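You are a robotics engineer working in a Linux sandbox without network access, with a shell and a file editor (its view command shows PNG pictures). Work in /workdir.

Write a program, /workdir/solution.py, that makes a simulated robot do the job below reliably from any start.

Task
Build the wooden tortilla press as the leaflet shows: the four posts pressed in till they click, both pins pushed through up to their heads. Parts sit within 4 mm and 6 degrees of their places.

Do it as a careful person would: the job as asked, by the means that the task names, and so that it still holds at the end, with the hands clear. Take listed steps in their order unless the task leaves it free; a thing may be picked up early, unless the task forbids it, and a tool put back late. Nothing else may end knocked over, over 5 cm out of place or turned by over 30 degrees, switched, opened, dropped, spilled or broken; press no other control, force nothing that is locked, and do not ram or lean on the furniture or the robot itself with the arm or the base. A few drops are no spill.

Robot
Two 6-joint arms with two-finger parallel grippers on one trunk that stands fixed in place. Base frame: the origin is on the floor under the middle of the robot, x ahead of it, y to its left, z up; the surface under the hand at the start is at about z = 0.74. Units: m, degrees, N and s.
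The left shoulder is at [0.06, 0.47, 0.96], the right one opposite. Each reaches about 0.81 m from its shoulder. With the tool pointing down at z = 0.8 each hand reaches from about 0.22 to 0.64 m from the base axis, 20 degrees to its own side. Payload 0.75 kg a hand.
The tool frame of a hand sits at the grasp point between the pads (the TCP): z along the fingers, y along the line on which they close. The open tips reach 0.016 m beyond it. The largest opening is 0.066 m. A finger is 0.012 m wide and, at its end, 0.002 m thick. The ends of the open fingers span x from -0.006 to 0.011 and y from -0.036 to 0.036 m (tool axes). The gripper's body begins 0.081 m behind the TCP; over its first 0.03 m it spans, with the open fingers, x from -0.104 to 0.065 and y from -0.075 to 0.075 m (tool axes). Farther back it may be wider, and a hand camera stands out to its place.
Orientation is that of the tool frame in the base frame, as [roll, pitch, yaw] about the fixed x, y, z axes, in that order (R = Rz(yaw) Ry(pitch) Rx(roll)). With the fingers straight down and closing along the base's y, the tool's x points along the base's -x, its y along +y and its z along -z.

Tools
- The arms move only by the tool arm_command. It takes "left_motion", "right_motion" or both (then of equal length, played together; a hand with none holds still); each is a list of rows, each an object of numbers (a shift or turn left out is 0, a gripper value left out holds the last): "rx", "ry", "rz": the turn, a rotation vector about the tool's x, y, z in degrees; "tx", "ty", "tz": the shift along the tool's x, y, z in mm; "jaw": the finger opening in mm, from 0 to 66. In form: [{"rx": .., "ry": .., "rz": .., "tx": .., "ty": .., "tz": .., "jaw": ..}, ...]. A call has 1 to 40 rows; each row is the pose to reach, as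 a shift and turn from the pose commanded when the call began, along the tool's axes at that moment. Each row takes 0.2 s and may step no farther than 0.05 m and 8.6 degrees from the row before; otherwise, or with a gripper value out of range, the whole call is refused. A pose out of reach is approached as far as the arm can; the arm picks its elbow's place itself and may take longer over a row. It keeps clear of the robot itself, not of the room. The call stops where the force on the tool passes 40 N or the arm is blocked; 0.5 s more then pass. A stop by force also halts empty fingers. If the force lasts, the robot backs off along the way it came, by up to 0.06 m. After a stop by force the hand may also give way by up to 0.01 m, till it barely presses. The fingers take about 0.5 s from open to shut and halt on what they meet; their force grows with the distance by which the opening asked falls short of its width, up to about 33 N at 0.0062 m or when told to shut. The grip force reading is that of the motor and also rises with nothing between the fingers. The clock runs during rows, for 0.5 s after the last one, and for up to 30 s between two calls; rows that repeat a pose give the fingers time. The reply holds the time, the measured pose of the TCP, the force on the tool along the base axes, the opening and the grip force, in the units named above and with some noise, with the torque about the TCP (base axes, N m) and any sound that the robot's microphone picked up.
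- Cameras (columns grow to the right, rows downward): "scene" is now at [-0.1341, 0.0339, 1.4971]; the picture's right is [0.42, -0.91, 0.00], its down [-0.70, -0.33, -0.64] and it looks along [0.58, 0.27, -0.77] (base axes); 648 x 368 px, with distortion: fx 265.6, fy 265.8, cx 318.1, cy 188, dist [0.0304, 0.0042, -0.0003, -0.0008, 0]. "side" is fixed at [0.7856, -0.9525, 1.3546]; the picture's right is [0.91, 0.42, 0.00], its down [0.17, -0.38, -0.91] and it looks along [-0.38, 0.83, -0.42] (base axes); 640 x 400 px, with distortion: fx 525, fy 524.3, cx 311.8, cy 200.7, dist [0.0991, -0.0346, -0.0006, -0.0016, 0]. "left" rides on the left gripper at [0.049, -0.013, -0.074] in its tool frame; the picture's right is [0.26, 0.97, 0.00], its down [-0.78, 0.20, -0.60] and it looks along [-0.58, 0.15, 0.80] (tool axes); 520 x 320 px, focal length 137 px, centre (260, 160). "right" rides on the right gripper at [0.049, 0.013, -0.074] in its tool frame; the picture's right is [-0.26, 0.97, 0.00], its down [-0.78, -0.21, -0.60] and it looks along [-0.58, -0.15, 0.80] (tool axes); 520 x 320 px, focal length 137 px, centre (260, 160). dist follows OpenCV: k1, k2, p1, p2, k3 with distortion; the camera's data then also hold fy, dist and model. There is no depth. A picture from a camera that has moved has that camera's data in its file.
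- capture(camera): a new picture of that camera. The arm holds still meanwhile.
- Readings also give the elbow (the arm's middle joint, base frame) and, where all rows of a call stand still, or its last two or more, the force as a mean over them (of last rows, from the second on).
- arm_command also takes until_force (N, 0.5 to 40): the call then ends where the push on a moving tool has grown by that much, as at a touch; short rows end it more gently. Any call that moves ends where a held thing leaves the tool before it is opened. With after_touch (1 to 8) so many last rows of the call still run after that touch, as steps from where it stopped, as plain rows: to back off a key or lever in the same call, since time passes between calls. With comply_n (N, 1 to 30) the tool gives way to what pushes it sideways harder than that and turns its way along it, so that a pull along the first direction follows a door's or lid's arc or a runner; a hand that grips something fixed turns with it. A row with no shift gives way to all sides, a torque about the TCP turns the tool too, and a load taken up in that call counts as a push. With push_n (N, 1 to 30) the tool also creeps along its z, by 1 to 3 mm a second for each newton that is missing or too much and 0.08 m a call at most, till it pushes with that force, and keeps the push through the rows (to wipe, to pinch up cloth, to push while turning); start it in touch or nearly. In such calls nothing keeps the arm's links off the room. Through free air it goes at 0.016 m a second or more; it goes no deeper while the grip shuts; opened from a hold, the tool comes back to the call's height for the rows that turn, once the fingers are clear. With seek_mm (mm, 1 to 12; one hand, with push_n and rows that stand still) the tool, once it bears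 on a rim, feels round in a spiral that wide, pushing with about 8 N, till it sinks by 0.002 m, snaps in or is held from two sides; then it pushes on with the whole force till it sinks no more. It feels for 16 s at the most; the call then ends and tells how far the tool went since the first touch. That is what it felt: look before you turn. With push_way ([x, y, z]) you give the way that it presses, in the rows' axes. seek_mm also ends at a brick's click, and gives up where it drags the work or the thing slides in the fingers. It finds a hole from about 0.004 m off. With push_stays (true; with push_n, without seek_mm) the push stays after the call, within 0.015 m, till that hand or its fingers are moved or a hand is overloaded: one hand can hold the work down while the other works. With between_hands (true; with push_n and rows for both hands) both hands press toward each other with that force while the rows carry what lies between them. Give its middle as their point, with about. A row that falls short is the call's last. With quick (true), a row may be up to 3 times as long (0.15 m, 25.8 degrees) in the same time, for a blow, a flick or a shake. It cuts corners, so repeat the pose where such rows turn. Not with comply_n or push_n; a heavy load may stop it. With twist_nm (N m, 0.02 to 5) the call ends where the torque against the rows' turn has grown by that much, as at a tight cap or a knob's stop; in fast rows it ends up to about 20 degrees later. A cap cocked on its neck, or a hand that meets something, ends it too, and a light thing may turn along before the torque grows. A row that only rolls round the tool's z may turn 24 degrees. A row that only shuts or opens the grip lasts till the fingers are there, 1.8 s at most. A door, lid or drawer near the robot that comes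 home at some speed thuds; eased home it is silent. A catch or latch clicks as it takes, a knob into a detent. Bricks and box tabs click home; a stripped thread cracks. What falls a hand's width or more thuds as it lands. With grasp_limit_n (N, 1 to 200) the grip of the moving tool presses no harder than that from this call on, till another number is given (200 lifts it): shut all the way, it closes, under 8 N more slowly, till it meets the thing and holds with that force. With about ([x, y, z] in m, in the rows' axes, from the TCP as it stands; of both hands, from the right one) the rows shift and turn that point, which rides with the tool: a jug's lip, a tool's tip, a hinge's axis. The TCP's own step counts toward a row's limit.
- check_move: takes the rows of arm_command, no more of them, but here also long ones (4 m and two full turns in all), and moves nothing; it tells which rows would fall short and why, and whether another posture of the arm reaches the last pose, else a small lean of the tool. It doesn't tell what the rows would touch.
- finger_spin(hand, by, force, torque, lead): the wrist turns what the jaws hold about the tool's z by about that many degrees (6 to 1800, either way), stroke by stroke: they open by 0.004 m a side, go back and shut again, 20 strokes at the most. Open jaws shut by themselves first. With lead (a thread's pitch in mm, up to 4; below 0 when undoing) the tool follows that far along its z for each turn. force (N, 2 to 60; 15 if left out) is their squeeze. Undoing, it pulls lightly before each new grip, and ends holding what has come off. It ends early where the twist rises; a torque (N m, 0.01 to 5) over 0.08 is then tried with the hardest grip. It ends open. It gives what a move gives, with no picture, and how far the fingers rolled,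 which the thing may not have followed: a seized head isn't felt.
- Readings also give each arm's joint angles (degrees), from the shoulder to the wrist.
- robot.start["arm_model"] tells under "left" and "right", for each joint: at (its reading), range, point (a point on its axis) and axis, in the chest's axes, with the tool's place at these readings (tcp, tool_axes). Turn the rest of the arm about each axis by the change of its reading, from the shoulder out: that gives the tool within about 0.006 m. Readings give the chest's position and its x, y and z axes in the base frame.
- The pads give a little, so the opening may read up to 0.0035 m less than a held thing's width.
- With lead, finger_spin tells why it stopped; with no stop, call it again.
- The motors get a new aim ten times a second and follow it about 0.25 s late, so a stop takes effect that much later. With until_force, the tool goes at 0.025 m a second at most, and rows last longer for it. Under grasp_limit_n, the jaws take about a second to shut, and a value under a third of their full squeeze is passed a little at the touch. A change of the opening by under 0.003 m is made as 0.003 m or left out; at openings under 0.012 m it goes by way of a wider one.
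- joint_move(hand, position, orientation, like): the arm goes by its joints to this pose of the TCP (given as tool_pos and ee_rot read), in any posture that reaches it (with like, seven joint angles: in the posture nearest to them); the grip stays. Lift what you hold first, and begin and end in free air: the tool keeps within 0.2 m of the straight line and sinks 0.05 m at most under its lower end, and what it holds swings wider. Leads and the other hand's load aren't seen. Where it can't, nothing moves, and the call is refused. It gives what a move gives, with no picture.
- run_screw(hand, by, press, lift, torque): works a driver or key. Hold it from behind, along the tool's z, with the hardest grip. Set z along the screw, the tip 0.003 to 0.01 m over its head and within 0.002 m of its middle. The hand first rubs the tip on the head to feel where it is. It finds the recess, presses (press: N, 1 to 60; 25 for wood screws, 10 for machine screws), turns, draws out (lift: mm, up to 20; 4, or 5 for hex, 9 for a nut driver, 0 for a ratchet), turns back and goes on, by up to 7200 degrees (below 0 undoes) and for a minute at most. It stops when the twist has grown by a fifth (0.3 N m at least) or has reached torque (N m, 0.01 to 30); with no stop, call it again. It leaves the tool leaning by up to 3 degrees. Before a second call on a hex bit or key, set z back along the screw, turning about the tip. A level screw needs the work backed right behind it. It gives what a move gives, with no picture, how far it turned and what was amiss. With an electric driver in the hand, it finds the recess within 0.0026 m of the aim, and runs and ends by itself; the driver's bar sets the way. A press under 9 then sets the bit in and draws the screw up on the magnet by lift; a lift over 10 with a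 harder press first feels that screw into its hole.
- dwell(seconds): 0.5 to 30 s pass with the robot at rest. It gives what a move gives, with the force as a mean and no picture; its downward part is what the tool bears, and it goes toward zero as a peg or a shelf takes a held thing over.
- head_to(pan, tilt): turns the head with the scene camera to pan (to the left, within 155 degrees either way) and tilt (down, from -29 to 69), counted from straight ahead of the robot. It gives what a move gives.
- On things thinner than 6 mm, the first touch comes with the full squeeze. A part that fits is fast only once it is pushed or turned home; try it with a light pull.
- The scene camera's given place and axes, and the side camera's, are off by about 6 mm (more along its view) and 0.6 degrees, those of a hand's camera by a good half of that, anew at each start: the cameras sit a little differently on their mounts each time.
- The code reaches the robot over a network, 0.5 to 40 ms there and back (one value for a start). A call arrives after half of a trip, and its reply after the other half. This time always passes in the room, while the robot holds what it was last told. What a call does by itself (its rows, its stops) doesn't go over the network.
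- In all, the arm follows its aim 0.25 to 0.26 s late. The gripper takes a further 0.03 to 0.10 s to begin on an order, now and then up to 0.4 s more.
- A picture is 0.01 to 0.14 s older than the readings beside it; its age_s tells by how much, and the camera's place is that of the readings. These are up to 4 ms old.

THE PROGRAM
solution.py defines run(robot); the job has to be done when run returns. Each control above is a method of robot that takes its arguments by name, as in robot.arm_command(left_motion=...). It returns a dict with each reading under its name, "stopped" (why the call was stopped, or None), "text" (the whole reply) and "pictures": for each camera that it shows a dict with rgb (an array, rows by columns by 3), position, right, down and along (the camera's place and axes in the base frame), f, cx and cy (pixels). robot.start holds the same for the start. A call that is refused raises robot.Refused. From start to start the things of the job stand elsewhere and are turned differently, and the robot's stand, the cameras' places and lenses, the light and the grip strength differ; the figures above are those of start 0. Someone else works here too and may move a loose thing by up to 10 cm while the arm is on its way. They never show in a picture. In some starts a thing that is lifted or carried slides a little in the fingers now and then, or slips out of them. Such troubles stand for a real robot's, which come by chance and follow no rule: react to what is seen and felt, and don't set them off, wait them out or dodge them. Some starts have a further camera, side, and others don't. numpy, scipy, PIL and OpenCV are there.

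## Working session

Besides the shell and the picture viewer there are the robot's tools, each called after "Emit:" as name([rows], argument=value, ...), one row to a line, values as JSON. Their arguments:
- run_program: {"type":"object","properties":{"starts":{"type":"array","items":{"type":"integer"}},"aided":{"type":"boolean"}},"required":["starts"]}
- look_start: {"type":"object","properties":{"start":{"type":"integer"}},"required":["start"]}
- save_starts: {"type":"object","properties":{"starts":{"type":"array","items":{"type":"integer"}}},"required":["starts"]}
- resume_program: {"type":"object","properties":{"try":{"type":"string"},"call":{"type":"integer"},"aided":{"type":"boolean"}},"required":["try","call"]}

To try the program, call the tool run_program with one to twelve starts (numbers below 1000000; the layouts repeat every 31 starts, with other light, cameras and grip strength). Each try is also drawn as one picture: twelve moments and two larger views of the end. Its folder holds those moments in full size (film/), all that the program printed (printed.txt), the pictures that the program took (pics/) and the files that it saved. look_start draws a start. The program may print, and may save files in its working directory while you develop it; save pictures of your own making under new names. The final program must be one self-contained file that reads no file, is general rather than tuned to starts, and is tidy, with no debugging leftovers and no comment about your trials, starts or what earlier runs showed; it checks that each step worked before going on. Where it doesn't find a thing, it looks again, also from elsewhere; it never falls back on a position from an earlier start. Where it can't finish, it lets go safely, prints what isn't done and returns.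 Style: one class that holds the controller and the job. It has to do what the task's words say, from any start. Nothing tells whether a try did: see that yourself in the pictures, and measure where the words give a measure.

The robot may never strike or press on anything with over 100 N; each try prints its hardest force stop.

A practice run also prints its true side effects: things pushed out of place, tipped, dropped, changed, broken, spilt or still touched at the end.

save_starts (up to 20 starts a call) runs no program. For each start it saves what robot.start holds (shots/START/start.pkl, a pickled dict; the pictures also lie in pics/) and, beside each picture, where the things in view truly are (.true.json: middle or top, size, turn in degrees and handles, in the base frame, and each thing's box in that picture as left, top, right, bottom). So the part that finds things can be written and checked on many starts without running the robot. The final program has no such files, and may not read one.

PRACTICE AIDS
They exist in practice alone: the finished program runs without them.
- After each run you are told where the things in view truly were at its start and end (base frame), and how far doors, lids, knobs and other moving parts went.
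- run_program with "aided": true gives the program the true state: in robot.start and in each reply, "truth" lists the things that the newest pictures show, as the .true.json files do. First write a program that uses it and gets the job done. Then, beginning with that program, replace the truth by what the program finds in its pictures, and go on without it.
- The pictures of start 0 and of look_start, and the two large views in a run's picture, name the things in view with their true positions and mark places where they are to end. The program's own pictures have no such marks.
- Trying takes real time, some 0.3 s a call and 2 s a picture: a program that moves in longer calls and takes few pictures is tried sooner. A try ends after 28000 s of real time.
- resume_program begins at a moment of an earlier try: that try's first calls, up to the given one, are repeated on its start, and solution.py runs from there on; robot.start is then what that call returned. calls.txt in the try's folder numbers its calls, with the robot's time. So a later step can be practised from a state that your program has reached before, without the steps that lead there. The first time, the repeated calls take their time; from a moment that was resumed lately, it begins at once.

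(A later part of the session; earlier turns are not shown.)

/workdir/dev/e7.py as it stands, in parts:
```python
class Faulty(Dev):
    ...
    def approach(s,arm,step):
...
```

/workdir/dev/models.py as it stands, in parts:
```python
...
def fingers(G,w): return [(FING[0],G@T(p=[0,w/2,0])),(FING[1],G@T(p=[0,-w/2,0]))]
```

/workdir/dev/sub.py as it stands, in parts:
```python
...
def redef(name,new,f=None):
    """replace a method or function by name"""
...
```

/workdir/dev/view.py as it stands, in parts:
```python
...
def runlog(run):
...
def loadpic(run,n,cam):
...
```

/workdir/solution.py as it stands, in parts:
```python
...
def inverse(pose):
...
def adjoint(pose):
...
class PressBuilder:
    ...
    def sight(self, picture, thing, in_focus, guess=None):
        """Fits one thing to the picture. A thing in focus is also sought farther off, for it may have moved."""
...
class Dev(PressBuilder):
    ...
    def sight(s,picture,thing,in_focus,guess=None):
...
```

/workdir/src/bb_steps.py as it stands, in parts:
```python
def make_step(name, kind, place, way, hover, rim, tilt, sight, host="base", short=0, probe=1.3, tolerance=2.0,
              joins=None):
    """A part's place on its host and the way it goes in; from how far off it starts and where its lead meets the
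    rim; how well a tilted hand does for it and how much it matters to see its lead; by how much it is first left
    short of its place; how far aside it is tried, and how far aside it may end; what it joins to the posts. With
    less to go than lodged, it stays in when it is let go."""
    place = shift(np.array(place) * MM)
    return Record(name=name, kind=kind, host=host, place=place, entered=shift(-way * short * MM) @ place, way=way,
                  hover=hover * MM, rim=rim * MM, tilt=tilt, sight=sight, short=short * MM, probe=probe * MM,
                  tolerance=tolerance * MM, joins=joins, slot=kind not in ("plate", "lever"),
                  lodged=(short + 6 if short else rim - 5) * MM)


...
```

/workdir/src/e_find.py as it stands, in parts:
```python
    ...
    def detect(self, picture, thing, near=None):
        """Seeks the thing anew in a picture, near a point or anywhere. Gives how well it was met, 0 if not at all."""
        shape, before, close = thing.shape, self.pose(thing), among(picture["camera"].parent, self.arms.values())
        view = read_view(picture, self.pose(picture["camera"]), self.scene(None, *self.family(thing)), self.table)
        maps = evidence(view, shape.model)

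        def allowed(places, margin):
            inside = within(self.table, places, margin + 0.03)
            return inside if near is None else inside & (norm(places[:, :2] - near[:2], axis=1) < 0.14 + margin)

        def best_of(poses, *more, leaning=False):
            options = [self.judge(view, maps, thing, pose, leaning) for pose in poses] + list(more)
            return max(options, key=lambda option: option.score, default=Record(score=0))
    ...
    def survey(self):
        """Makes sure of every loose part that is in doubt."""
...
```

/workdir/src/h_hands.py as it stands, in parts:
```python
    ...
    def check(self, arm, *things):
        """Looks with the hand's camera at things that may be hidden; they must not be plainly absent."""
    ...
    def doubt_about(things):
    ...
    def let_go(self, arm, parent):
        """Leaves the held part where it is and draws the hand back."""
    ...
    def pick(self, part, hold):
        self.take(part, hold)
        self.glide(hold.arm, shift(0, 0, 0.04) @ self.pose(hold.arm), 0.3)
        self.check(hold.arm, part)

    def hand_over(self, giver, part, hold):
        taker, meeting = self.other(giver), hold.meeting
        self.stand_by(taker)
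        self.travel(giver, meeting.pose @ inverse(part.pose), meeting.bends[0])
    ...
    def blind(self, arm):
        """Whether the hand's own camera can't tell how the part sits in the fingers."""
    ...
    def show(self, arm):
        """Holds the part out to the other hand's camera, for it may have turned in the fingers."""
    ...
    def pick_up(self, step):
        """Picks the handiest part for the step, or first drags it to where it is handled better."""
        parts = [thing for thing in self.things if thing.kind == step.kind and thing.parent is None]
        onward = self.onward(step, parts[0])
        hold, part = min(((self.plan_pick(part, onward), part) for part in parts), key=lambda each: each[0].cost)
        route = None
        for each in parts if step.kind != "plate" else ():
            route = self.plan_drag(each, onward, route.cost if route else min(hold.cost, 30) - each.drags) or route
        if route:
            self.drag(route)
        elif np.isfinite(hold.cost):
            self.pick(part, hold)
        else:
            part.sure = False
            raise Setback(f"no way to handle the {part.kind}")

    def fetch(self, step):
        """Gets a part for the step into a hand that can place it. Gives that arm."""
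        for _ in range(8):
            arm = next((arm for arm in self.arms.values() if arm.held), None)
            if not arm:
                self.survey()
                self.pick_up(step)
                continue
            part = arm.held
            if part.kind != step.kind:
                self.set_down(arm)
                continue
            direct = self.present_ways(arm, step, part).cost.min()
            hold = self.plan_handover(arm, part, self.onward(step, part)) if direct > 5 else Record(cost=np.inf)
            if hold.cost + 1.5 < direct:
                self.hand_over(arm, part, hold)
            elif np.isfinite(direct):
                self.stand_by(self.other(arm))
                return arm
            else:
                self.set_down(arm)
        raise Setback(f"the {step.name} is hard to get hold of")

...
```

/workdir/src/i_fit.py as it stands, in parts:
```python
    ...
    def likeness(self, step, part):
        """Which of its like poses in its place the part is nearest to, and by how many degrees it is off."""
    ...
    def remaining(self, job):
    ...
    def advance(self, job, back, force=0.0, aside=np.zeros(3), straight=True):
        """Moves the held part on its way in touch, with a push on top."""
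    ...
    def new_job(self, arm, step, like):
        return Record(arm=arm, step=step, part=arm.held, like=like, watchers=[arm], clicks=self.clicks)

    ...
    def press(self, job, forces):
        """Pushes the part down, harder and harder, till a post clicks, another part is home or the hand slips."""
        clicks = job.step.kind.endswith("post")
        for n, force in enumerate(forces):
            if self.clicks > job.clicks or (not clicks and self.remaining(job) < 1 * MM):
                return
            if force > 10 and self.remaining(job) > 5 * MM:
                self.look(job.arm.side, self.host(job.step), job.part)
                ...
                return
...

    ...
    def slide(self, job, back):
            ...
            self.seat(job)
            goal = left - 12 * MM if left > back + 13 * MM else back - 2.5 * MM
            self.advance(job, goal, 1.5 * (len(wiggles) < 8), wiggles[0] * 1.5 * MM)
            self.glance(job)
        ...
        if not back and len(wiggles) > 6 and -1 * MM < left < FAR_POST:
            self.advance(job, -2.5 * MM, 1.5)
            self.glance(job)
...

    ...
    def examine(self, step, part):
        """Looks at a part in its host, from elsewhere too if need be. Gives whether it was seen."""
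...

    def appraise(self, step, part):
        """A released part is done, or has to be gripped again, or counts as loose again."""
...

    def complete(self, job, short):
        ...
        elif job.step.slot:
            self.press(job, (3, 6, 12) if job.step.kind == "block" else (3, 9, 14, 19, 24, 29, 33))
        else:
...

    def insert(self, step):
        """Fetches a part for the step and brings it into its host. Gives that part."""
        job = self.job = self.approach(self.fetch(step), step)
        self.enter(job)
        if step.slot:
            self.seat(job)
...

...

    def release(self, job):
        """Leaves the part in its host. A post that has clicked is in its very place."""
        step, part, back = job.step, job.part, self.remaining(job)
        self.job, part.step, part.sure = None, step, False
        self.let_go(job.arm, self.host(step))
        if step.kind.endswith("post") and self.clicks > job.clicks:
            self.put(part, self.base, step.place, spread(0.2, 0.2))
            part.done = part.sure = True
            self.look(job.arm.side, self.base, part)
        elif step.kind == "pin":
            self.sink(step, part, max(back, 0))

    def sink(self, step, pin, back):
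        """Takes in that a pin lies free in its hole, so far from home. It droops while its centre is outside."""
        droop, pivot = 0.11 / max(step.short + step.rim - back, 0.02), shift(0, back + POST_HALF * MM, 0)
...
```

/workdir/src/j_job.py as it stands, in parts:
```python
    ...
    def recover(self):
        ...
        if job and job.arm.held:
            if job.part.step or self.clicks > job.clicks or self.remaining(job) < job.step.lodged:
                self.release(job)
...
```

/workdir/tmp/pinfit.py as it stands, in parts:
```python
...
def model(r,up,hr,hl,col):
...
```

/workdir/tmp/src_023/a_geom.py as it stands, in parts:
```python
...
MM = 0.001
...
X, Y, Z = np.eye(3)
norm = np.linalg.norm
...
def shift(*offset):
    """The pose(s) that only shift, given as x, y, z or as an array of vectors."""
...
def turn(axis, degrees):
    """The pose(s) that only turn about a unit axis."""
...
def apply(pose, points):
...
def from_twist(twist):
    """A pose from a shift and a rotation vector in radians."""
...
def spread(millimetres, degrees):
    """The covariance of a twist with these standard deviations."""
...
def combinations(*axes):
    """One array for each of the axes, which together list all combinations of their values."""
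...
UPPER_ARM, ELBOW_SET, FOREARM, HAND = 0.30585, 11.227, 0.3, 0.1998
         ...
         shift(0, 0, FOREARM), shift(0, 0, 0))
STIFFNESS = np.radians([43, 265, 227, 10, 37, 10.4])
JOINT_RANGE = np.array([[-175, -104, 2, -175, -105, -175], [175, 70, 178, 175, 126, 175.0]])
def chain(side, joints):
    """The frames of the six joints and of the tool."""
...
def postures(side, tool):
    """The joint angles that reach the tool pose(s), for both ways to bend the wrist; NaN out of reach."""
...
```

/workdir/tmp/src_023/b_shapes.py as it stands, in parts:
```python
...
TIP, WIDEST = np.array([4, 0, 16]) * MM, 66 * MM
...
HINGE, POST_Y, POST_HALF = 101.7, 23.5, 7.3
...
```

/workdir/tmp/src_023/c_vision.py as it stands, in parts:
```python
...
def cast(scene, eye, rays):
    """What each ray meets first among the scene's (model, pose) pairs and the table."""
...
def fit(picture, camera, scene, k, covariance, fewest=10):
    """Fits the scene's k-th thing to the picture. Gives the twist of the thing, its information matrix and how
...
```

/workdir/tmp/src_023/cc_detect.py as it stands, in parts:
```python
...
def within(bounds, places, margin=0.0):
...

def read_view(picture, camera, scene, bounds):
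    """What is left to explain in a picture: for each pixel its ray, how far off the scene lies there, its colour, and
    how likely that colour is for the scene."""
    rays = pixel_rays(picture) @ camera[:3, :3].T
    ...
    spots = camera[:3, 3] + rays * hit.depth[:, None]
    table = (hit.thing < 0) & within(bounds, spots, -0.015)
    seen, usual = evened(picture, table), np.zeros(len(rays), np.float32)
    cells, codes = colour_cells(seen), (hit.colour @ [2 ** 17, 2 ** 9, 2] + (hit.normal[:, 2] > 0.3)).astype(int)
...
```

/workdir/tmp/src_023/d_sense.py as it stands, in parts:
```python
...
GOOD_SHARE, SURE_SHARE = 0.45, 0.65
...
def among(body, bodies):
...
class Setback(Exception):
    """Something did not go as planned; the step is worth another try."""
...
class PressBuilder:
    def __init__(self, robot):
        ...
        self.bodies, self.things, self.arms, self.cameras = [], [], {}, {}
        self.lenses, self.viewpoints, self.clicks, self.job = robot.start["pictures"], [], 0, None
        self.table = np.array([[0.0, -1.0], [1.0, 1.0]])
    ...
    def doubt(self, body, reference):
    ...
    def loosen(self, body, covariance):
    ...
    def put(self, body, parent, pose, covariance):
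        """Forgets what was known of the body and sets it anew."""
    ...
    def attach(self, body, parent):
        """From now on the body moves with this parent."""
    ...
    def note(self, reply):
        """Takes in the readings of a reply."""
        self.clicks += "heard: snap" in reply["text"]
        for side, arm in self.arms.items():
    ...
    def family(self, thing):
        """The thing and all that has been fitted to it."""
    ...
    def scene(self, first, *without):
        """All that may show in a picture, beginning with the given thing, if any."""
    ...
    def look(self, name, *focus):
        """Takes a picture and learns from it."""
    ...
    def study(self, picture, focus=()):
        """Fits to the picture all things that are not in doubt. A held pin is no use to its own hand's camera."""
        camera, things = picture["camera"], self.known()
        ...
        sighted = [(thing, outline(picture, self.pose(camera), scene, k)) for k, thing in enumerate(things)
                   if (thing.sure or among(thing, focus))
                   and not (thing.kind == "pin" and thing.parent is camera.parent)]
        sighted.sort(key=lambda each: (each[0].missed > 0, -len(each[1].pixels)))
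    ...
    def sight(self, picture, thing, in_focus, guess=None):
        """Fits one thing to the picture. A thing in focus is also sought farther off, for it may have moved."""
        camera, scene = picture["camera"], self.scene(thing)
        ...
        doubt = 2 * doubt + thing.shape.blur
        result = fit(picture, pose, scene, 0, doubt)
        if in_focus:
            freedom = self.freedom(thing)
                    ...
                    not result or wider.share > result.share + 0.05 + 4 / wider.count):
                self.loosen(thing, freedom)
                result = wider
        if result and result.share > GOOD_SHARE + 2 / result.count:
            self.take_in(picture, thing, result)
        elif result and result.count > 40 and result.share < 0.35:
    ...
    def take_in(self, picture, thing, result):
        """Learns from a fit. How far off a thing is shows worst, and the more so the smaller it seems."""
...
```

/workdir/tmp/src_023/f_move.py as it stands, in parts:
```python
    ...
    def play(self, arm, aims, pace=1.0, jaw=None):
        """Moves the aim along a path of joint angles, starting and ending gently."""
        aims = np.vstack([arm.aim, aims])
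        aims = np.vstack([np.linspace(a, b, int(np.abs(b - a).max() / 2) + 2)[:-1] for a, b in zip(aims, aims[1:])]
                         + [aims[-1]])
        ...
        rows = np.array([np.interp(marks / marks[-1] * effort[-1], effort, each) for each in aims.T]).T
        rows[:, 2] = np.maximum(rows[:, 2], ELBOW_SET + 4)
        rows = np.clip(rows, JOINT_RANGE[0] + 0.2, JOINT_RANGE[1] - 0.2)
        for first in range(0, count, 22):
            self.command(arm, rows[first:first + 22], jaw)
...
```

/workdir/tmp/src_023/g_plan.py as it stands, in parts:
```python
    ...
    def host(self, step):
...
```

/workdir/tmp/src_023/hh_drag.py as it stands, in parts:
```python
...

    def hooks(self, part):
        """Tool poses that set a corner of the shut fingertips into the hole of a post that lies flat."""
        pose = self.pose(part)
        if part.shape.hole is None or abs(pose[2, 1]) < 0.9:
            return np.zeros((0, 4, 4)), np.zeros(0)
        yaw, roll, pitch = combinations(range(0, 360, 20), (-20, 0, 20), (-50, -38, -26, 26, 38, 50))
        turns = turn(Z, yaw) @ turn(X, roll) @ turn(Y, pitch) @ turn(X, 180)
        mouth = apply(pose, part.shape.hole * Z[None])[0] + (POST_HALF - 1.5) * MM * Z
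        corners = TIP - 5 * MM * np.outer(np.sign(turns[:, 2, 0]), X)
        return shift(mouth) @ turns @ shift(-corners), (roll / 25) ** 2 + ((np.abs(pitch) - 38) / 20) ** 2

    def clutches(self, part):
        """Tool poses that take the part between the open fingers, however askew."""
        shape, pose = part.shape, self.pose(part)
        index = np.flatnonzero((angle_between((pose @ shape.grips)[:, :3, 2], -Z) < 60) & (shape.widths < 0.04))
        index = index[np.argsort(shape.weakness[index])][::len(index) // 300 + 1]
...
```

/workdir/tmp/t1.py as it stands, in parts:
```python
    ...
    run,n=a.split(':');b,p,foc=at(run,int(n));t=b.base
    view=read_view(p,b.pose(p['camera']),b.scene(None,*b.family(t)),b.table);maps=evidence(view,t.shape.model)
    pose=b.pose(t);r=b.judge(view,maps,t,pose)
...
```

```bash
cd /workdir && cat > tmp/ed1.py <<'E'
from dev.sub import *
sub("np.radians([43, 265, 227, 10, 37, 10.4])","np.radians([72, 265, 227, 55, 100, 30])")
sub("self.advance(job, goal, 1.5 * (len(wiggles) < 8), wiggles[0] * 1.5 * MM)","self.advance(job, goal, 2.5 * (len(wiggles) < 8), wiggles[0] * 1.5 * MM)")
sub("self.advance(job, -2.5 * MM, 1.5)","self.advance(job, -2.5 * MM, 2.5)")
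# light is not judged by where the sought thing may be
sub('''def read_view(picture, camera, scene, bounds):
    """What is left to explain in a picture: for each pixel its ray, how far off the scene lies there, its colour, and
    how likely that colour is for the scene."""''','''def read_view(picture, camera, scene, bounds, suspects):
    """What is left to explain in a picture: for each pixel its ray, how far off the scene lies there, its colour, and
    how likely that colour is for the scene. The light is judged by the table where none of the suspects may lie."""''')
sub("    table = (hit.thing < 0) & within(bounds, spots, -0.015)\n","    table = (hit.thing < 0) & within(bounds, spots, -0.015) & (cast(suspects, camera[:3, 3], rays).thing < 0)\n")
sub("self.scene(None, *self.family(thing)), self.table)\n","self.scene(None, *self.family(thing)), self.table,\n                         [(shape.model, before)] * thing.found)\n")
# clicks
sub('self.viewpoints, self.clicks, self.job = robot.start["pictures"], [], 0, None','self.viewpoints, self.clicked, self.job = robot.start["pictures"], [], False, None')
sub('self.clicks += "heard: snap" in reply["text"]','self.clicked |= "snap" in reply["text"].partition("heard:")[2]',all=True)
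sub(", watchers=[arm], clicks=self.clicks)",", watchers=[arm])")
sub('''        clicks = job.step.kind.endswith("post")
        for n, force in enumerate(forces):
            if self.clicks > job.clicks or (not clicks and self.remaining(job) < 1 * MM):''','''        for n, force in enumerate(forces):
            if self.clicked if job.step.clicks else self.remaining(job) < 1 * MM:''')
sub("if job.part.step or self.clicks > job.clicks or self.remaining(job)","if job.part.step or self.clicked or self.remaining(job)")
sub('joins=joins, slot=kind not in ("plate", "lever"),','joins=joins, slot=kind not in ("plate", "lever"), clicks="post" in kind,')
sub('''self.press(job, (3, 6, 12) if job.step.kind == "block" else (3, 9, 14, 19, 24, 29, 33))''','''self.press(job, (3, 9, 14, 19, 24, 29, 33) if job.step.clicks else (3, 6, 12))''')
sub('''        job = self.job = self.approach(self.fetch(step), step)
''','''        job = self.approach(self.fetch(step), step)
        self.job, self.clicked = job, False
''')
redef('release','''    def release(self, job):
        """Leaves the part in its host. One in a slot is in line with it, however it has shifted in the fingers."""
        step, part, back = job.step, job.part, max(self.remaining(job), 0)
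        self.job, part.step, part.sure = None, step, False
        self.let_go(job.arm, self.host(step))
        if step.clicks and self.clicked:
            self.put(part, self.base, step.place, spread(0.2, 0.2))
            part.done = part.sure = True
            self.look(job.arm.side, self.base, part)
        elif step.kind == "pin":
            self.sink(step, part, back)
        elif step.slot:
            self.put(part, self.host(step), shift(-back * step.way) @ step.place @ job.like, spread((1, 1, 2), 2))
''')
redef('appraise','''    def sits(self, step, part):
        """Whether the part is in its host, if not yet home."""
        offset = self.offset(step, part)
        return (norm(np.cross(offset, step.way)) < (6 * MM if step.slot else 15 * MM)
                and -step.short - step.rim < offset @ step.way < 4 * MM and self.likeness(step, part)[1] < 15)

    def appraise(self, step, part):
        """A released part is done, or has to be gripped again, or counts as loose again."""
        seen = self.examine(step, part)
        if not seen and self.host(step).absent:
            self.doubt_about([self.base])
        if not seen or not self.sits(step, part):
            self.attach(part, None)
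            part.step, part.sure = None, False
            raise Setback(f"the {step.name} has not stayed in its place")
        offset = self.offset(step, part)
        if step.clicks:
            part.done = self.clicked
        elif step.kind == "pin":
            part.done = -offset @ step.way < 1.5 * MM
        else:
            part.done = (norm(np.cross(offset, step.way)) < step.tolerance and -offset @ step.way < 2.5 * MM
                         and self.likeness(step, part)[1] < 3.5)
        part.sure = True
''')
sub('''            if not arm:
                self.survey()
                self.pick_up(step)''','''            if not arm:
                self.survey()
                self.pick_up(step)''')
sub('''        onward = self.onward(step, parts[0])
''','''        for part in parts:
            if self.sits(step, part):
                self.attach(part, self.host(step))
                part.step, part.sure = step, False
                raise Setback(f"the {step.name} is already in its host")
        onward = self.onward(step, parts[0])
''')
# own camera as an alarm for a held pin
sub('''        """Fits to the picture all things that are not in doubt. A held pin is no use to its own hand's camera."""''','''        """Fits to the picture all things that are not in doubt."""''')
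sub('''                   if (thing.sure or among(thing, focus))
                   and not (thing.kind == "pin" and thing.parent is camera.parent)]''','''                   if thing.sure or among(thing, focus)]''')
sub('''        """Fits one thing to the picture. A thing in focus is also sought farther off, for it may have moved."""''','''        """Fits one thing to the picture. A thing in focus is also sought farther off, for it may have moved. A held
        pin shows so badly to its own hand's camera that only a gross shift counts."""''')
sub('''        result = fit(picture, pose, scene, 0, doubt)
        if in_focus:''','''        result, telling = fit(picture, pose, scene, 0, doubt), thing.kind != "pin" or thing.parent is not camera.parent
        if in_focus:''')
sub('''                self.loosen(thing, freedom)
                result = wider
        if result and result.share > GOOD_SHARE + 2 / result.count:
            self.take_in(picture, thing, result)''','''                lead = thing.shape.lead[None]
                if telling or norm(apply(from_twist(wider.twist), lead) - lead) > 6 * MM:
                    self.loosen(thing, freedom)
                    result, telling = wider, True
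        if result and result.share > GOOD_SHARE + 2 / result.count:
            if telling:
                self.take_in(picture, thing, result)''')
sub('''        self.check(hold.arm, part)

    def hand_over''','''        self.check(hold.arm, part)
        if len(part.tried) > 1 and self.blind(hold.arm):
            self.show(hold.arm)

    def hand_over''')
redef('hooks','''    def hooks(self, part):
        """Tool poses that set a corner of the shut fingertips into the hole of a post that lies flat. On any other
        part they can only press, which is a last resort."""
        pose = self.pose(part)
        yaw, roll, pitch = combinations(range(0, 360, 20), (-20, 0, 20), (-50, -38, -26, 26, 38, 50))
        turns = turn(Z, yaw) @ turn(X, roll) @ turn(Y, pitch) @ turn(X, 180)
        cost = (roll / 25) ** 2 + ((np.abs(pitch) - 38) / 20) ** 2
        if part.shape.hole and abs(pose[2, 1]) > 0.9:
            spot = apply(pose, part.shape.hole * Z[None])[0] + (POST_HALF - 1.5) * MM * Z
        else:
            points = apply(pose, part.shape.model.corners)
            spot, cost = points[points[:, 2] > points[:, 2].max() - 2 * MM].mean(0), cost + 40
        corners = TIP - 5 * MM * np.outer(np.sign(turns[:, 2, 0]), X)
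        return shift(spot) @ turns @ shift(-corners), cost
''')
E
./py tmp/ed1.py && grep -n "telling" src/*.py | cut -c1-140; grep -n "def cast" -A32 src/c_vision.py; grep -n '"rest": make_shape' -A6 src/b_shapes.py; grep -n clicks src/*.py dev/*.py | cut -c1-150
```

```text
src/a_geom.py:118:def telling(side, joints):
src/d_sense.py:248:        result, telling = fit(picture, pose, scene, 0, doubt), thing.kind != "pin" or thing.parent is not camera.parent
src/d_sense.py:255:                if telling or norm(apply(from_twist(wider.twist), lead) - lead) > 6 * MM:
src/d_sense.py:257:                    result, telling = wider, True
src/d_sense.py:259:            if telling:
src/f_move.py:86:            short = np.clip(telling(arm.side, arm.joints) @ (path[-1] - arm.joints), -1.5, 1.5)
28:def cast(scene, eye, rays):
29-    """What each ray meets first among the scene's (model, pose) pairs and the table."""
30-    count = len(rays)
31-    hit = Record(depth=np.where(rays[:, 2] < -1e-3, (TABLE - eye[2]) / np.minimum(rays[:, 2], -1e-3), 9.0) + 0.006,
32-                 thing=np.full(count, -1), solid=np.zeros(count, int), normal=np.tile(Z, (count, 1)),
33-                 colour=np.tile(np.array(COLOURS["table"], float), (count, 1)))
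34-    for k, (model, pose) in enumerate(scene):
35-        origin, ways = (eye - pose[:3, 3]) @ pose[:3, :3], rays @ pose[:3, :3]
36-        middle = model.middle - origin
37-        index = np.flatnonzero(middle @ middle - np.maximum(ways @ middle, 0) ** 2 < model.radius ** 2)
38-        for first in range(0, len(index), 2000):
39-            near = index[first:first + 2000]
40-            slope = (ways[near] @ model.planes[..., :3].reshape(-1, 3).T).reshape(len(near), *model.planes.shape[:2])
41-            slope[np.abs(slope) < 1e-9] = 1e-9
42-            reach = -(model.planes[..., :3] @ origin + model.planes[..., 3]) / slope
43-            entries = np.where(slope < 0, reach, -9)
44-            face, entry = entries.argmax(2), entries.max(2)
45-            entry[(entry > np.where(slope > 0, reach, 9).min(2)) | (entry < 0)] = 99
46-            rows = np.flatnonzero(entry.min(1) < hit.depth[near])
47-            solid, near = entry[rows].argmin(1), near[rows]
48-            hit.depth[near], hit.thing[near], hit.solid[near] = entry[rows, solid], k, solid
49-            hit.normal[near] = model.planes[solid, face[rows, solid], :3] @ pose[:3, :3].T
50-            hit.colour[near] = model.colours[solid]
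51-    return hit
52-
53-
54-def features(colours):
55-    """Brightness and two hues, scaled so that a change of light moves them little."""
56-    level = colours.sum(-1) / 3 + 15
57-    return np.stack([0.35 * np.log(level), (colours[..., 0] - colours[..., 1]) / level,
58-                     (colours[..., 1] - colours[..., 2]) / level], -1)
59-
60-
108:    "rest": make_shape(
109-        [(box(-70, 70, -35, 35, 0, 5), "beech")]
110-        + [(box(-60, 60, y - 4.8, y + 4.8, 4, 18), "beech") for y in (-20, 25)],
111-        [(-70, 70, -35, 35, 0, 5)] + [(-60, 60, y - 4.8, y + 4.8, 0, 25) for y in (-20, 25)]),
112-    "leaflet": make_shape(
113-        [([(x, y, z) for x in (-210, 210) for y, z in ((-96, 0), (-94, 0), (50, 265), (52, 264))], "paper")],
114-        [(-210, 210, -96 + 0.54 * z, 96, 0, z + 30) for z in range(0, 265, 30)], blur=(3, 1), wobble=(2, 1)),
src/bb_steps.py:12:                  tolerance=tolerance * MM, joins=joins, slot=kind not in ("plate", "lever"), clicks="post" in kind,
src/i_fit.py:117:        """Pushes the part down, harder and harder, till a post clicks, another part is home or the hand slips."""
src/i_fit.py:119:            if self.clicked if job.step.clicks else self.remaining(job) < 1 * MM:
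src/i_fit.py:235:        if step.clicks:
src/i_fit.py:249:            self.press(job, (3, 9, 14, 19, 24, 29, 33) if job.step.clicks else (3, 6, 12))
src/i_fit.py:283:        if step.clicks and self.clicked:
```

```bash
cd /workdir && cat > tmp/ed2.py <<'E'
from dev.sub import *
redef('sight','''    def sight(self, picture, thing, in_focus, guess=None):
        """Fits one thing to the picture. A thing in focus is also sought farther off, for it may have moved. A held
        pin shows so badly to its own hand's camera that only a gross shift counts."""
        camera, scene, lead = picture["camera"], self.scene(thing), thing.shape.lead[None]
        self.loosen(thing, spread(0.03, 0.02))
        pose, doubt, freedom = self.pose(camera), self.doubt(thing, camera), self.freedom(thing)
        if guess is not None:
            lever = adjoint(inverse(scene[0][1]) @ guess)
            pose, doubt = guess, self.doubt(thing, None) + lever @ spread(3, 0.7) @ lever.T
        doubt = 2 * doubt + thing.shape.blur
        result = fit(picture, pose, scene, 0, doubt)
        wider = fit(picture, pose, scene, 0, doubt + freedom) if in_focus else None
        if wider and wider.share > GOOD_SHARE and (not result or wider.share > result.share + 0.05 + 4 / wider.count):
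            result = wider
        if result and result.share > GOOD_SHARE + 2 / result.count:
            gross = norm(apply(from_twist(result.twist), lead) - lead) > 6 * MM
            if gross or thing.kind != "pin" or thing.parent is not camera.parent:
                self.loosen(thing, freedom * (result is wider))
                self.take_in(picture, thing, result)
        elif result and result.count > 40 and result.share < 0.35:
            thing.absent, thing.missed = True, thing.missed + 1
        return result
''')
E
./py tmp/ed2.py; cat dev/snap.py; ./mkdev; ./py dev/lint.py solution.py -l | grep -v 'unused local'; sed -i 's/b.scene(None,\*b.family(t)),b.table)/b.scene(None,*b.family(t)),b.table,[(t.shape.model,b.pose(t))])/' tmp/t1.py; ./py tmp/t1.py; awk '$1>=636 && $1<=650' runs/024_start100/log.txt | cut -c1-250; awk '$1>=350 && $1<=392' runs/024_start105/log.txt | cut -c1-200
```

```text
import pickle,time,traceback,copy,io,zlib
np.set_printoptions(suppress=True,precision=1,linewidth=220)
def state(b):
    ids={id(v):('shape',k) for k,v in SHAPES.items()};ids.update({id(s):('step',s.name) for s in STEPS})
    class P(pickle.Pickler):
        def persistent_id(s,o): return ids.get(id(o))
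    d={k:v for k,v in vars(b).items() if k not in('robot','lenses','snaps','say','res','tops')};d['covariance']=np.triu(d['covariance']).astype(np.float32)
    f=io.BytesIO();P(f).dump(d);return zlib.compress(f.getvalue(),1)
def restore(b,S):
    class U(pickle.Unpickler):
        def persistent_load(s,p): return SHAPES[p[1]] if p[0]=='shape' else [x for x in STEPS if x.name==p[1]][0]
    d=U(io.BytesIO(zlib.decompress(S))).load();c=d['covariance'].astype(float);d['covariance']=c+np.triu(c,1).T
    for a in d['arms'].values():
        for k,v in vars(b.arms[a.side]).items(): vars(a).setdefault(k,v)
    for t,u in zip(d['things'],b.things):
        for k,v in vars(u).items(): vars(t).setdefault(k,v)
    vars(b).update(d)
unused global init_truth
self attrs undefined set()
methods unused {'__getattr__'}
fields unused set()
long 2448 224
long 2465 137
long 2467 146
long 2475 143
long 2480 139
long 2484 169
long 2494 155
long 2508 162
long 2518 135
long 2522 142
long 2552 318
long 2555 157
long 2558 186
long 2561 202
long 2562 124
long 2564 200
long 2568 143
long 2570 127
long 2573 261
long 2576 180
long 2586 134
long 2589 173
long 2595 155
long 2600 144
long 2601 160
long 2605 207
024_start107:195 score 45329 share 0.97 colour 44135 15390 [187. 126.  94.] [184. 146. 107.] [3. 3. 3.] 0.10411224365234376
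024_start107:205 score 45295 share 0.98 colour 43313 15152 [210. 142. 106.] [205. 162. 118.] [3. 3. 3.] 0.10317192077636719
024_start107:192 score 543 share 0.13 colour 7110 14742 [178. 132.  97.] [160. 118.  82.] [-3.  -0.9  3. ] 16.902239998547916
024_start102:242 score 43807 share 0.98 colour 41774 14142 [187. 124.  89.] [183. 139.  92.] [3. 3. 3.] 0.1061492919921875
024_start104:178 score 40377 share 0.95 colour 40059 14189 [192. 129.  90.] [179. 136.  88.] [3. 3. 3.] 0.10313377380371094
024_start106:77 score 45965 share 0.97 colour 44332 14556 [189. 129.  93.] [177. 140.  94.] [3. 3. 3.] 0.10516128540039063
024_start106:75 score 375 share 0.11 colour 5660 14245 [177. 126.  89.] [182. 143.  96.] [-3.   0.2  3. ] 0.340478515625
024_start97:184 score 44227 share 0.97 colour 42826 14765 [174. 116.  76.] [186. 151. 105.] [3. 3. 3.] 0.10301551818847657
637   930   adv to 72 F0: off [  0.2 -75.2   1.5] rot [ 0.1 -0.1 -0.2] F [-3.3 -7.9 -0.2] w 17.6
638   931   adv to 69 F1: off [ -0.4 -68.9   1.3] rot [ 0.4  0.3 -0.2] F [-3.5 -7.4 -1.8] w 17.6
639   931   look right *base:0.99/160(0.5mm 0.1d)
639   931 slide right 
640   933   adv to 56 F0: off [  0.8 -58.7   0.2] rot [-0.3  0.1 -0.3] F [-4.8 -7.2 -1.1] w 17.6
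641   933   look right *base:0.99/154(1.7mm 0.4d)
642   935   adv to 50 F0: off [ -0.5 -51.2  -0.3] rot [-0.3  0.1  0. ] F [-4.3 -8.3 -0.5] w 17.6
643   935   look right *base:0.96/154(1.5mm 0.4d)
643   935 release right
647   942    !! refused arm_command row 3 steps farther than a row can; nothing moved
647   942 appraised pin of the lever False off [ -0.  -51.1   1.4] rot [ 4.1 -0.  -0. ] mid est [101.7 -50.6  78.1] true [100.  -50.8  80. ] yaw -12 tilt 93 base [0.404, 0.123] -13.0
647   942 SETBACK row 3 steps farther than a row can; nothing moved @ carry_out > appraise > appraise > examine > close_up > inspect > travel > travel_to > follow > play > command > command > order
647   942 ATTEMPT pin of the lever
647   942 recover
647   942 withdraw left
649   943 withdraw right
352   534   close: miss [-0.4  0.5  1.  -0.3 -0.1  0.1] grip at [-6.  -7.  10.4] z [ 0.5  0.  -0.9] w 0.0185 cost 2.8
353   535   closed 17.7 32.6
355   537   look left 
355   537 approach left pin of the plate
356   541 SETBACK the arm fell short of its path @ carry_out > insert > approach > approach > travel > travel_to > follow > play > command > command > order
356   541 ATTEMPT pin of the plate
356   541 recover
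357   542 withdraw right
359   544 withdraw left
362   547 show left
363   550 spot right pin
365   553   look right *pin:0.74/74(1.3mm 1.4d)
366   557 approach left pin of the plate
367   560 SETBACK the arm fell short of its path @ carry_out > insert > approach > approach > travel > travel_to > follow > play > command > command > order
367   560 ATTEMPT pin of the plate
367   560 recover
368   560 withdraw right
370   562 withdraw left
373   565 set_down left
378   574 locate pin
378   574 confirm pin
380   576   look left 
380   576   detect pin 0.97 [547.5 174.2 746.9] [6mm 10d]
380   576 pick pin left
382   580   look left *pin:0.92/106(0.9mm 0.4d)
384   582   look left *pin:0.95/120(1.6mm 1.1d)
388   586   close: miss [ 0.6 -0.5  1.8  0.1 -0.1  0. ] grip at [ 0. 31. 12.] z [ 0.  0. -1.] w 0.0078 cost 1.4
389   587   closed 6.5 33.0
391   588   look left 
391   588 approach left pin of the plate
```

```bash
cd /workdir && cat > tmp/t5.py <<'E'
from dev.view import *
np.set_printoptions(precision=1,suppress=True,linewidth=200)
L=runlog('024_start105')
for n,name,kw,r in L['calls']:
    if n in(356,367):
        print(n,[l for l in r['text'].split('\n') if 'reach' in l],r['left_joint angles'],len(kw['left_motion']))
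        b=top('024_start105',n-1 if n==356 else 365);a=b.arms['left'];T=chain('left',a.aim)[-1]
        if n==356:
          for w in kw['left_motion']:
            P=T@from_twist(np.r_[np.array([w['tx'],w['ty'],w['tz']])*MM,np.radians([w['rx'],w['ry'],w['rz']])]);print(postures('left',P).ravel())
b=top('024_start100',647)
class R:
    Refused=KeyError
    def arm_command(s,**kw):
        rows=np.array([[w[k] for k in('tx','ty','tz','rx','ry','rz')] for w in list(kw.values())[0]]);P=np.array([np.eye(4)]+[from_twist(np.r_[r[:3]*MM,np.radians(r[3:])]) for r in rows])
        print(list(kw),[(round(norm(t[:3])*1e3),round(np.degrees(norm(t[3:])),1)) for t in map(to_twist,inverse(P[:-1])@P[1:])]);raise SystemExit
b.robot=R();print({s:(a.joints,a.aim) for s,a in b.arms.items()})
pin=[t for t in b.things if t.step and t.step.name=='pin of the lever'][0]
b.examine(pin.step,pin)
E
./py tmp/t5.py; sed -n 96,150p src/a_geom.py
```

```text
356 ["left hand out of reach, approached as far as the arm can: row 17 (row 17: the arm would meet the robot's body; short by 0.006 m and 0.0 degrees)"] [64.6, 9.7, 0.0, 131.1, -1.2, 35.2, 72.1] 17
[-67.2  57.5  40.6 -12.2  47.7 -66.1 -67.2  57.5  40.6 167.8 -47.7 113.9]
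[-67.3  55.4  37.  -11.3  53.3 -67.7 -67.3  55.4  37.  168.7 -53.3 112.3]
[-67.3  53.1  34.4 -10.3  58.5 -69.1 -67.3  53.1  34.4 169.7 -58.5 110.9]
[-66.9  47.3  43.3  -9.2  58.1 -69.3 -66.9  47.3  43.3 170.8 -58.1 110.7]
[-66.6  41.6  52.3  -8.1  57.7 -69.5 -66.6  41.6  52.3 171.9 -57.7 110.5]
[-66.2  35.9  61.2  -7.   57.3 -69.7 -66.2  35.9  61.2 173.  -57.3 110.3]
[-65.9  30.2  70.1  -5.9  56.9 -69.9 -65.9  30.2  70.1 174.1 -56.9 110.1]
[-65.5  24.4  79.1  -4.8  56.5 -70.1 -65.5  24.4  79.1 175.2 -56.5 109.9]
[-65.2  18.8  87.9  -3.7  56.1 -70.3 -65.2  18.8  87.9 176.3 -56.1 109.7]
[-64.9  13.4  96.3  -2.7  55.7 -70.5 -64.9  13.4  96.3 177.3 -55.7 109.5]
[-64.6   8.3 104.2  -1.7  55.3 -70.6 -64.6   8.3 104.2 178.3 -55.3 109.4]
[-64.3   3.5 111.8  -0.8  55.  -70.8 -64.3   3.5 111.8 179.2 -55.  109.2]
[ -64.    -1.2  119.1    0.1   54.7  -71.   -64.    -1.2  119.1 -179.9  -54.7  109. ]
[ -63.8   -3.6  125.2    0.8   52.8  -71.1  -63.8   -3.6  125.2 -179.2  -52.8  108.9]
[ -63.8    2.1  127.6    1.    45.3  -71.3  -63.8    2.1  127.6 -179.   -45.3  108.7]
[ -63.8    7.8  130.     1.1   37.6  -71.5  -63.8    7.8  130.  -178.9  -37.6  108.5]
[ -63.8   10.8  131.2    1.2   33.7  -71.6  -63.8   10.8  131.2 -178.8  -33.7  108.4]
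367 ["left hand out of reach, approached as far as the arm can: row 11 (row 11: the arm would meet the robot's body; short by 0.006 m and 0.0 degrees)"] [63.8, 10.1, 0.0, 130.4, 0.6, 35.9, 69.2] 11
{'left': (array([-25.3,  65.9,  24.6, -51. ,  94.3,  73.1]), array([-25.3,  65.1,  24. , -51.6,  94.1,  73.3])), 'right': (array([  0.1, -13.3,  95.5,  -0.1,  84.7,  -0.1]), array([ -0.3, -14.2,  94.9,   0.1,  85.1,   0.2]))}
['left_motion'] [(10, np.float64(0.2)), (7, np.float64(2.2)), (14, np.float64(8.8)), (9, np.float64(7.2)), (8, np.float64(7.2)), (6, np.float64(7.2)), (6, np.float64(7.2)), (6, np.float64(7.2)), (6, np.float64(7.2)), (6, np.float64(7.2)), (7, np.float64(7.2)), (7, np.float64(7.2)), (8, np.float64(7.2)), (9, np.float64(7.2)), (9, np.float64(7.2)), (10, np.float64(7.2)), (23, np.float64(2.3)), (19, np.float64(0.0))]
JOINT_AXES = (Z, Y, Y, Z, Y, Z)
LINKS = (shift(0, 0, 0), shift(0, 0, 0), shift(UPPER_ARM * turn(Y, ELBOW_SET)[:3, 2]), shift(0, 0, 0),
         shift(0, 0, FOREARM), shift(0, 0, 0))
STIFFNESS = np.radians([72, 265, 227, 55, 100, 30])
JOINT_RANGE = np.array([[-175, -104, 2, -175, -105, -175], [175, 70, 178, 175, 126, 175.0]])


def chain(side, joints):
    """The frames of the six joints and of the tool."""
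    frames, pose = [], shift(SHOULDERS[side])
    for i, (link, axis) in enumerate(zip(LINKS, JOINT_AXES)):
        pose = pose @ link @ turn(axis, joints[..., i])
        frames.append(pose)
    return frames + [pose @ shift(0, 0, HAND)]


def joint_torques(frames, point, force):
    """The torque about each joint of a force at a point of the hand."""
    return np.array([joint[:3, :3] @ axis @ np.cross(point - joint[:3, 3], force)
                     for joint, axis in zip(frames, JOINT_AXES)])


def telling(side, joints):
    """A matrix that keeps the part of a change of the joints which shows at the tool."""
    frames = chain(side, joints)
    axes = np.array([joint[:3, :3] @ axis for joint, axis in zip(frames, JOINT_AXES)])
    moves = np.c_[np.radians(np.cross(axes, frames[6][:3, 3] - np.array(frames)[:6, :3, 3])) / MM, 3 * axes]
    return np.linalg.solve(moves @ moves.T + 1.5 * np.eye(6), moves @ moves.T)


def gravity_torques(frames, payload):
    """The torque of the arm's weight and of a payload about each joint."""
    places = [frames[2][:3, 3], frames[4][:3, 3], (frames[4][:3, 3] + frames[6][:3, 3]) / 2, frames[6][:3, 3]]
    weights = 9.81 * np.array([1.0, 0.7, 0.7, payload])
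    return np.array([frames[i][:3, :3] @ JOINT_AXES[i] @ np.cross(weights @ (places - frames[i][:3, 3]) if i < 2 else
                                                                  weights[1:] @ (places[1:] - frames[i][:3, 3]), -Z)
                     for i in range(6)])


def hand_camera_mount(side):
    way = 1 if side == "left" else -1
    pose = shift(0.0487, -0.0128 * way, -0.0742)
    pose[:3, :3] = Rotation.from_matrix([[0.2561 * way, -0.7752, -0.5774], [0.9666, 0.2049 * way, 0.1538 * way],
                                         [-0.0009 * way, -0.5975, 0.8018]]).as_matrix()
    return pose


def postures(side, tool):
    """The joint angles that reach the tool pose(s), for both ways to bend the wrist; NaN out of reach."""
    wrist = tool[..., :3, 3] - HAND * tool[..., :3, 2] - SHOULDERS[side]
    waist = np.degrees(np.arctan2(wrist[..., 1], wrist[..., 0]))
    cosine = ((wrist ** 2).sum(-1) - UPPER_ARM ** 2 - FOREARM ** 2) / (2 * UPPER_ARM * FOREARM)
    bend = np.arccos(np.where(np.abs(cosine) < 1, cosine, np.nan))
    lean = (np.arctan2(norm(wrist[..., :2], axis=-1), wrist[..., 2])
            - np.arctan2(FOREARM * np.sin(bend), UPPER_ARM + FOREARM * cosine))
```

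```bash
cd /workdir && cat > tmp/ed3.py <<'E'
from dev.sub import *
sub('''        aims = np.vstack([arm.aim, aims])
''','''        aims = np.vstack([arm.aim, np.clip(aims, np.maximum(JOINT_RANGE[0] + 0.2, STRAIGHTEST), JOINT_RANGE[1] - 0.2)])
''')
sub('''        rows[:, 2] = np.maximum(rows[:, 2], ELBOW_SET + 4)
        rows = np.clip(rows, JOINT_RANGE[0] + 0.2, JOINT_RANGE[1] - 0.2)
''','')
E
grep -n "ELBOW_SET\|JOINT_RANGE" src/*.py | cut -c1-170; awk '$1>=8 && $1<=100' runs/024_start102/log.txt | grep -v "^ *[0-9]* *[0-9]*   look [a-z]* $" | cut -c1-150
```

```text
src/a_geom.py:95:UPPER_ARM, ELBOW_SET, FOREARM, HAND = 0.30585, 11.227, 0.3, 0.1998
src/a_geom.py:97:LINKS = (shift(0, 0, 0), shift(0, 0, 0), shift(UPPER_ARM * turn(Y, ELBOW_SET)[:3, 2]), shift(0, 0, 0),
src/a_geom.py:100:JOINT_RANGE = np.array([[-175, -104, 2, -175, -105, -175], [175, 70, 178, 175, 126, 175.0]])
src/a_geom.py:151:    shoulder, elbow = np.degrees(lean) - ELBOW_SET, np.degrees(bend) + ELBOW_SET
src/a_geom.py:161:    return (joints > JOINT_RANGE[0]).all() and (joints < JOINT_RANGE[1]).all()
src/a_geom.py:166:    room = np.minimum(joints - JOINT_RANGE[0], JOINT_RANGE[1] - joints)
src/a_geom.py:168:                           (joints[..., 2:3] - ELBOW_SET - 13) / 22, (np.abs(joints[..., 4:5]) - 10) / 20], -1)
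src/d_sense.py:189:                scene += [(LIMB_MODEL, frames[1] @ turn(Y, ELBOW_SET)), (LIMB_MODEL, frames[3]),
src/f_move.py:56:        rows[:, 2] = np.maximum(rows[:, 2], ELBOW_SET + 4)
src/f_move.py:57:        rows = np.clip(rows, JOINT_RANGE[0] + 0.2, JOINT_RANGE[1] - 0.2)
src/f_move.py:133:        return blocks + placed(frames[3], LIMB_BLOCKS) + placed(frames[1] @ turn(Y, ELBOW_SET), LIMB_BLOCKS)
 12    43 calibrate right
 19    59 locate tall post
 20    59   detect tall post 0.00  
 22    64   detect tall post 0.00  
 25    72   detect tall post 0.00  
 27    77   detect tall post 0.00  
 29    80   detect tall post 0.00  
 32    89   detect tall post 0.00  
 36   100   detect tall post 0.00  
 38   104   detect tall post 0.00  
 40   108   detect tall post 0.00  
 42   112   detect tall post 0.00  
 44   117   detect tall post 0.00  
 47   125   detect tall post 0.65 [659.1 -41.3 774.1] [128mm 75d]
 47   125 confirm tall post
 49   131   detect tall post 0.00  
 51   134   detect tall post 0.00  
 53   139   detect tall post 0.00  
 55   141   detect tall post 0.00  
 57   146   detect tall post 0.00  
 60   153   detect tall post 0.00  
 62   157   detect tall post 0.00  
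 64   161   detect tall post 0.00  
 66   164   detect tall post 0.00  
 68   168   detect tall post 0.00  
 70   172   detect tall post 0.48 [648.1 149.9 795.4] [154mm 114d]
 70   172 confirm tall post
 72   176   detect tall post 0.00  
 74   180   detect tall post 0.00  
 76   183   detect tall post 0.00  
 78   187   detect tall post 0.00  
 78   187 SETBACK the tall post is nowhere to be seen @ carry_out > insert > fetch > survey > locate
 78   187 ATTEMPT green post 1
 78   187 recover
 78   187 withdraw left
 80   190 withdraw right
 82   191 take_stock
 85   200   detect leaflet 1.00 [725.2  69.2 873.6] [999mm 999d]
 85   200   detect board 0.96 [476.  -95.1 750. ] [999mm 999d]
 85   200   detect tall post 0.83 [496.1  45.2 747.2] [8mm 0d]
 85   200   detect tall post 0.98 [566.3  27.4 747.2] [10mm 0d]
 85   200   detect short post 0.87 [ 430.3 -259.4  747.2] [7mm 1d]
 85   200   detect short post 0.84 [390.1 -89.3 747.2] [7mm 1d]
 85   200   detect block 0.90 [ 290.3 -206.6  756.9] [6mm 1d]
 85   200   detect rest 0.81 [280.8 -66.3 749. ] [999mm 999d]
 85   200   detect lever 0.85 [625.1 469.4 752. ] [13mm 0d]
 85   200 locate tall post
 85   200 confirm tall post
 87   212   detect tall post 0.89 [496.9  45.5 747.1] [9mm 1d]
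 87   212 locate tall post
 87   212 confirm tall post
 89   215   detect tall post 0.93 [566.1  28.3 747.1] [9mm 0d]
 89   215 locate short post
 89   215 confirm short post
 92   224   detect short post 0.86 [ 430.7 -258.3  747.2] [6mm 0d]
 92   224 locate short post
 92   224 confirm short post
 94   227   detect short post 0.94 [389.4 -89.6 746.9] [7mm 1d]
 94   227 locate block
 94   227 confirm block
 96   230   detect block 0.94 [ 292.1 -206.4  756. ] [7mm 2d]
 96   230 locate lever
 96   230 confirm lever
 98   234   detect lever 0.84 [625.  469.1 752. ] [13mm 1d]
 98   234 locate pin
100   237   detect pin 0.90 [285.1 -31.2 764.7] [8mm 0d]
100   237 confirm pin
```

```bash
cd /workdir && head -32 runs/024_start102/log.txt | cut -c1-220; ./py - <<'E'
from dev.view import *
b,p,f=at('024_start102',min(runlog('024_start102')['snaps']));print(min(runlog('024_start102')['snaps']))
b2=top('024_start102',19 if 19 in runlog('024_start102')['snaps'] else 20);print(b2.table);b3=top('024_start102',87);print(b3.table)
cv2.imwrite('/workdir/tmp/m.png',cv2.resize(np.hstack([p['rgb'],loadpic('024_start102',85,'scene')['rgb']])[...,::-1],None,fx=1.3,fy=1.3))
E
```

```text
  0     0 ATTEMPT green post 1
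  3     5 take_stock
  4     5   look scene 
  4     5      cpu detect 3.7
  4     5   detect base 0.99 [381.4 222.  751. ] [6mm 1d]
  4     5   detect plate 0.89 [325.2 513.5 762.9] [8mm 1d]
  4     5   detect leaflet 0.36 [558.6  83.4 872.5] [999mm 999d]
  4     5   detect board 0.00  
  4     5   detect tall post 0.00  
  4     5   detect tall post 0.00  
  4     5   detect short post 0.92 [ 426.4 -258.6  747.2] [5mm 3d]
  4     5   detect short post 0.74 [388.4 -89.  747.2] [6mm 11d]
  4     5   detect block 0.84 [ 286.5 -205.3  756.9] [3mm 2d]
  4     5   detect rest 0.00  
  4     5   detect lever 0.00  
  4     5 calibrate left
  6    27   look left 
  8    32   look left 
 11    40   look left 
 12    43 calibrate right
 15    49   look right 
 17    52   look right 
 19    59 locate tall post
 20    59   look scene 
 20    59   detect tall post 0.00  
 22    64   look left 
 22    64   detect tall post 0.00  
 25    72   look right 
 25    72   detect tall post 0.00  
 27    77   look left 
 27    77   detect tall post 0.00  
 29    80   look right 
4
[[ 0.2 -0.4]
 [ 0.9  0.8]]
[[ 0.2 -0.4]
 [ 0.9  0.8]]
```

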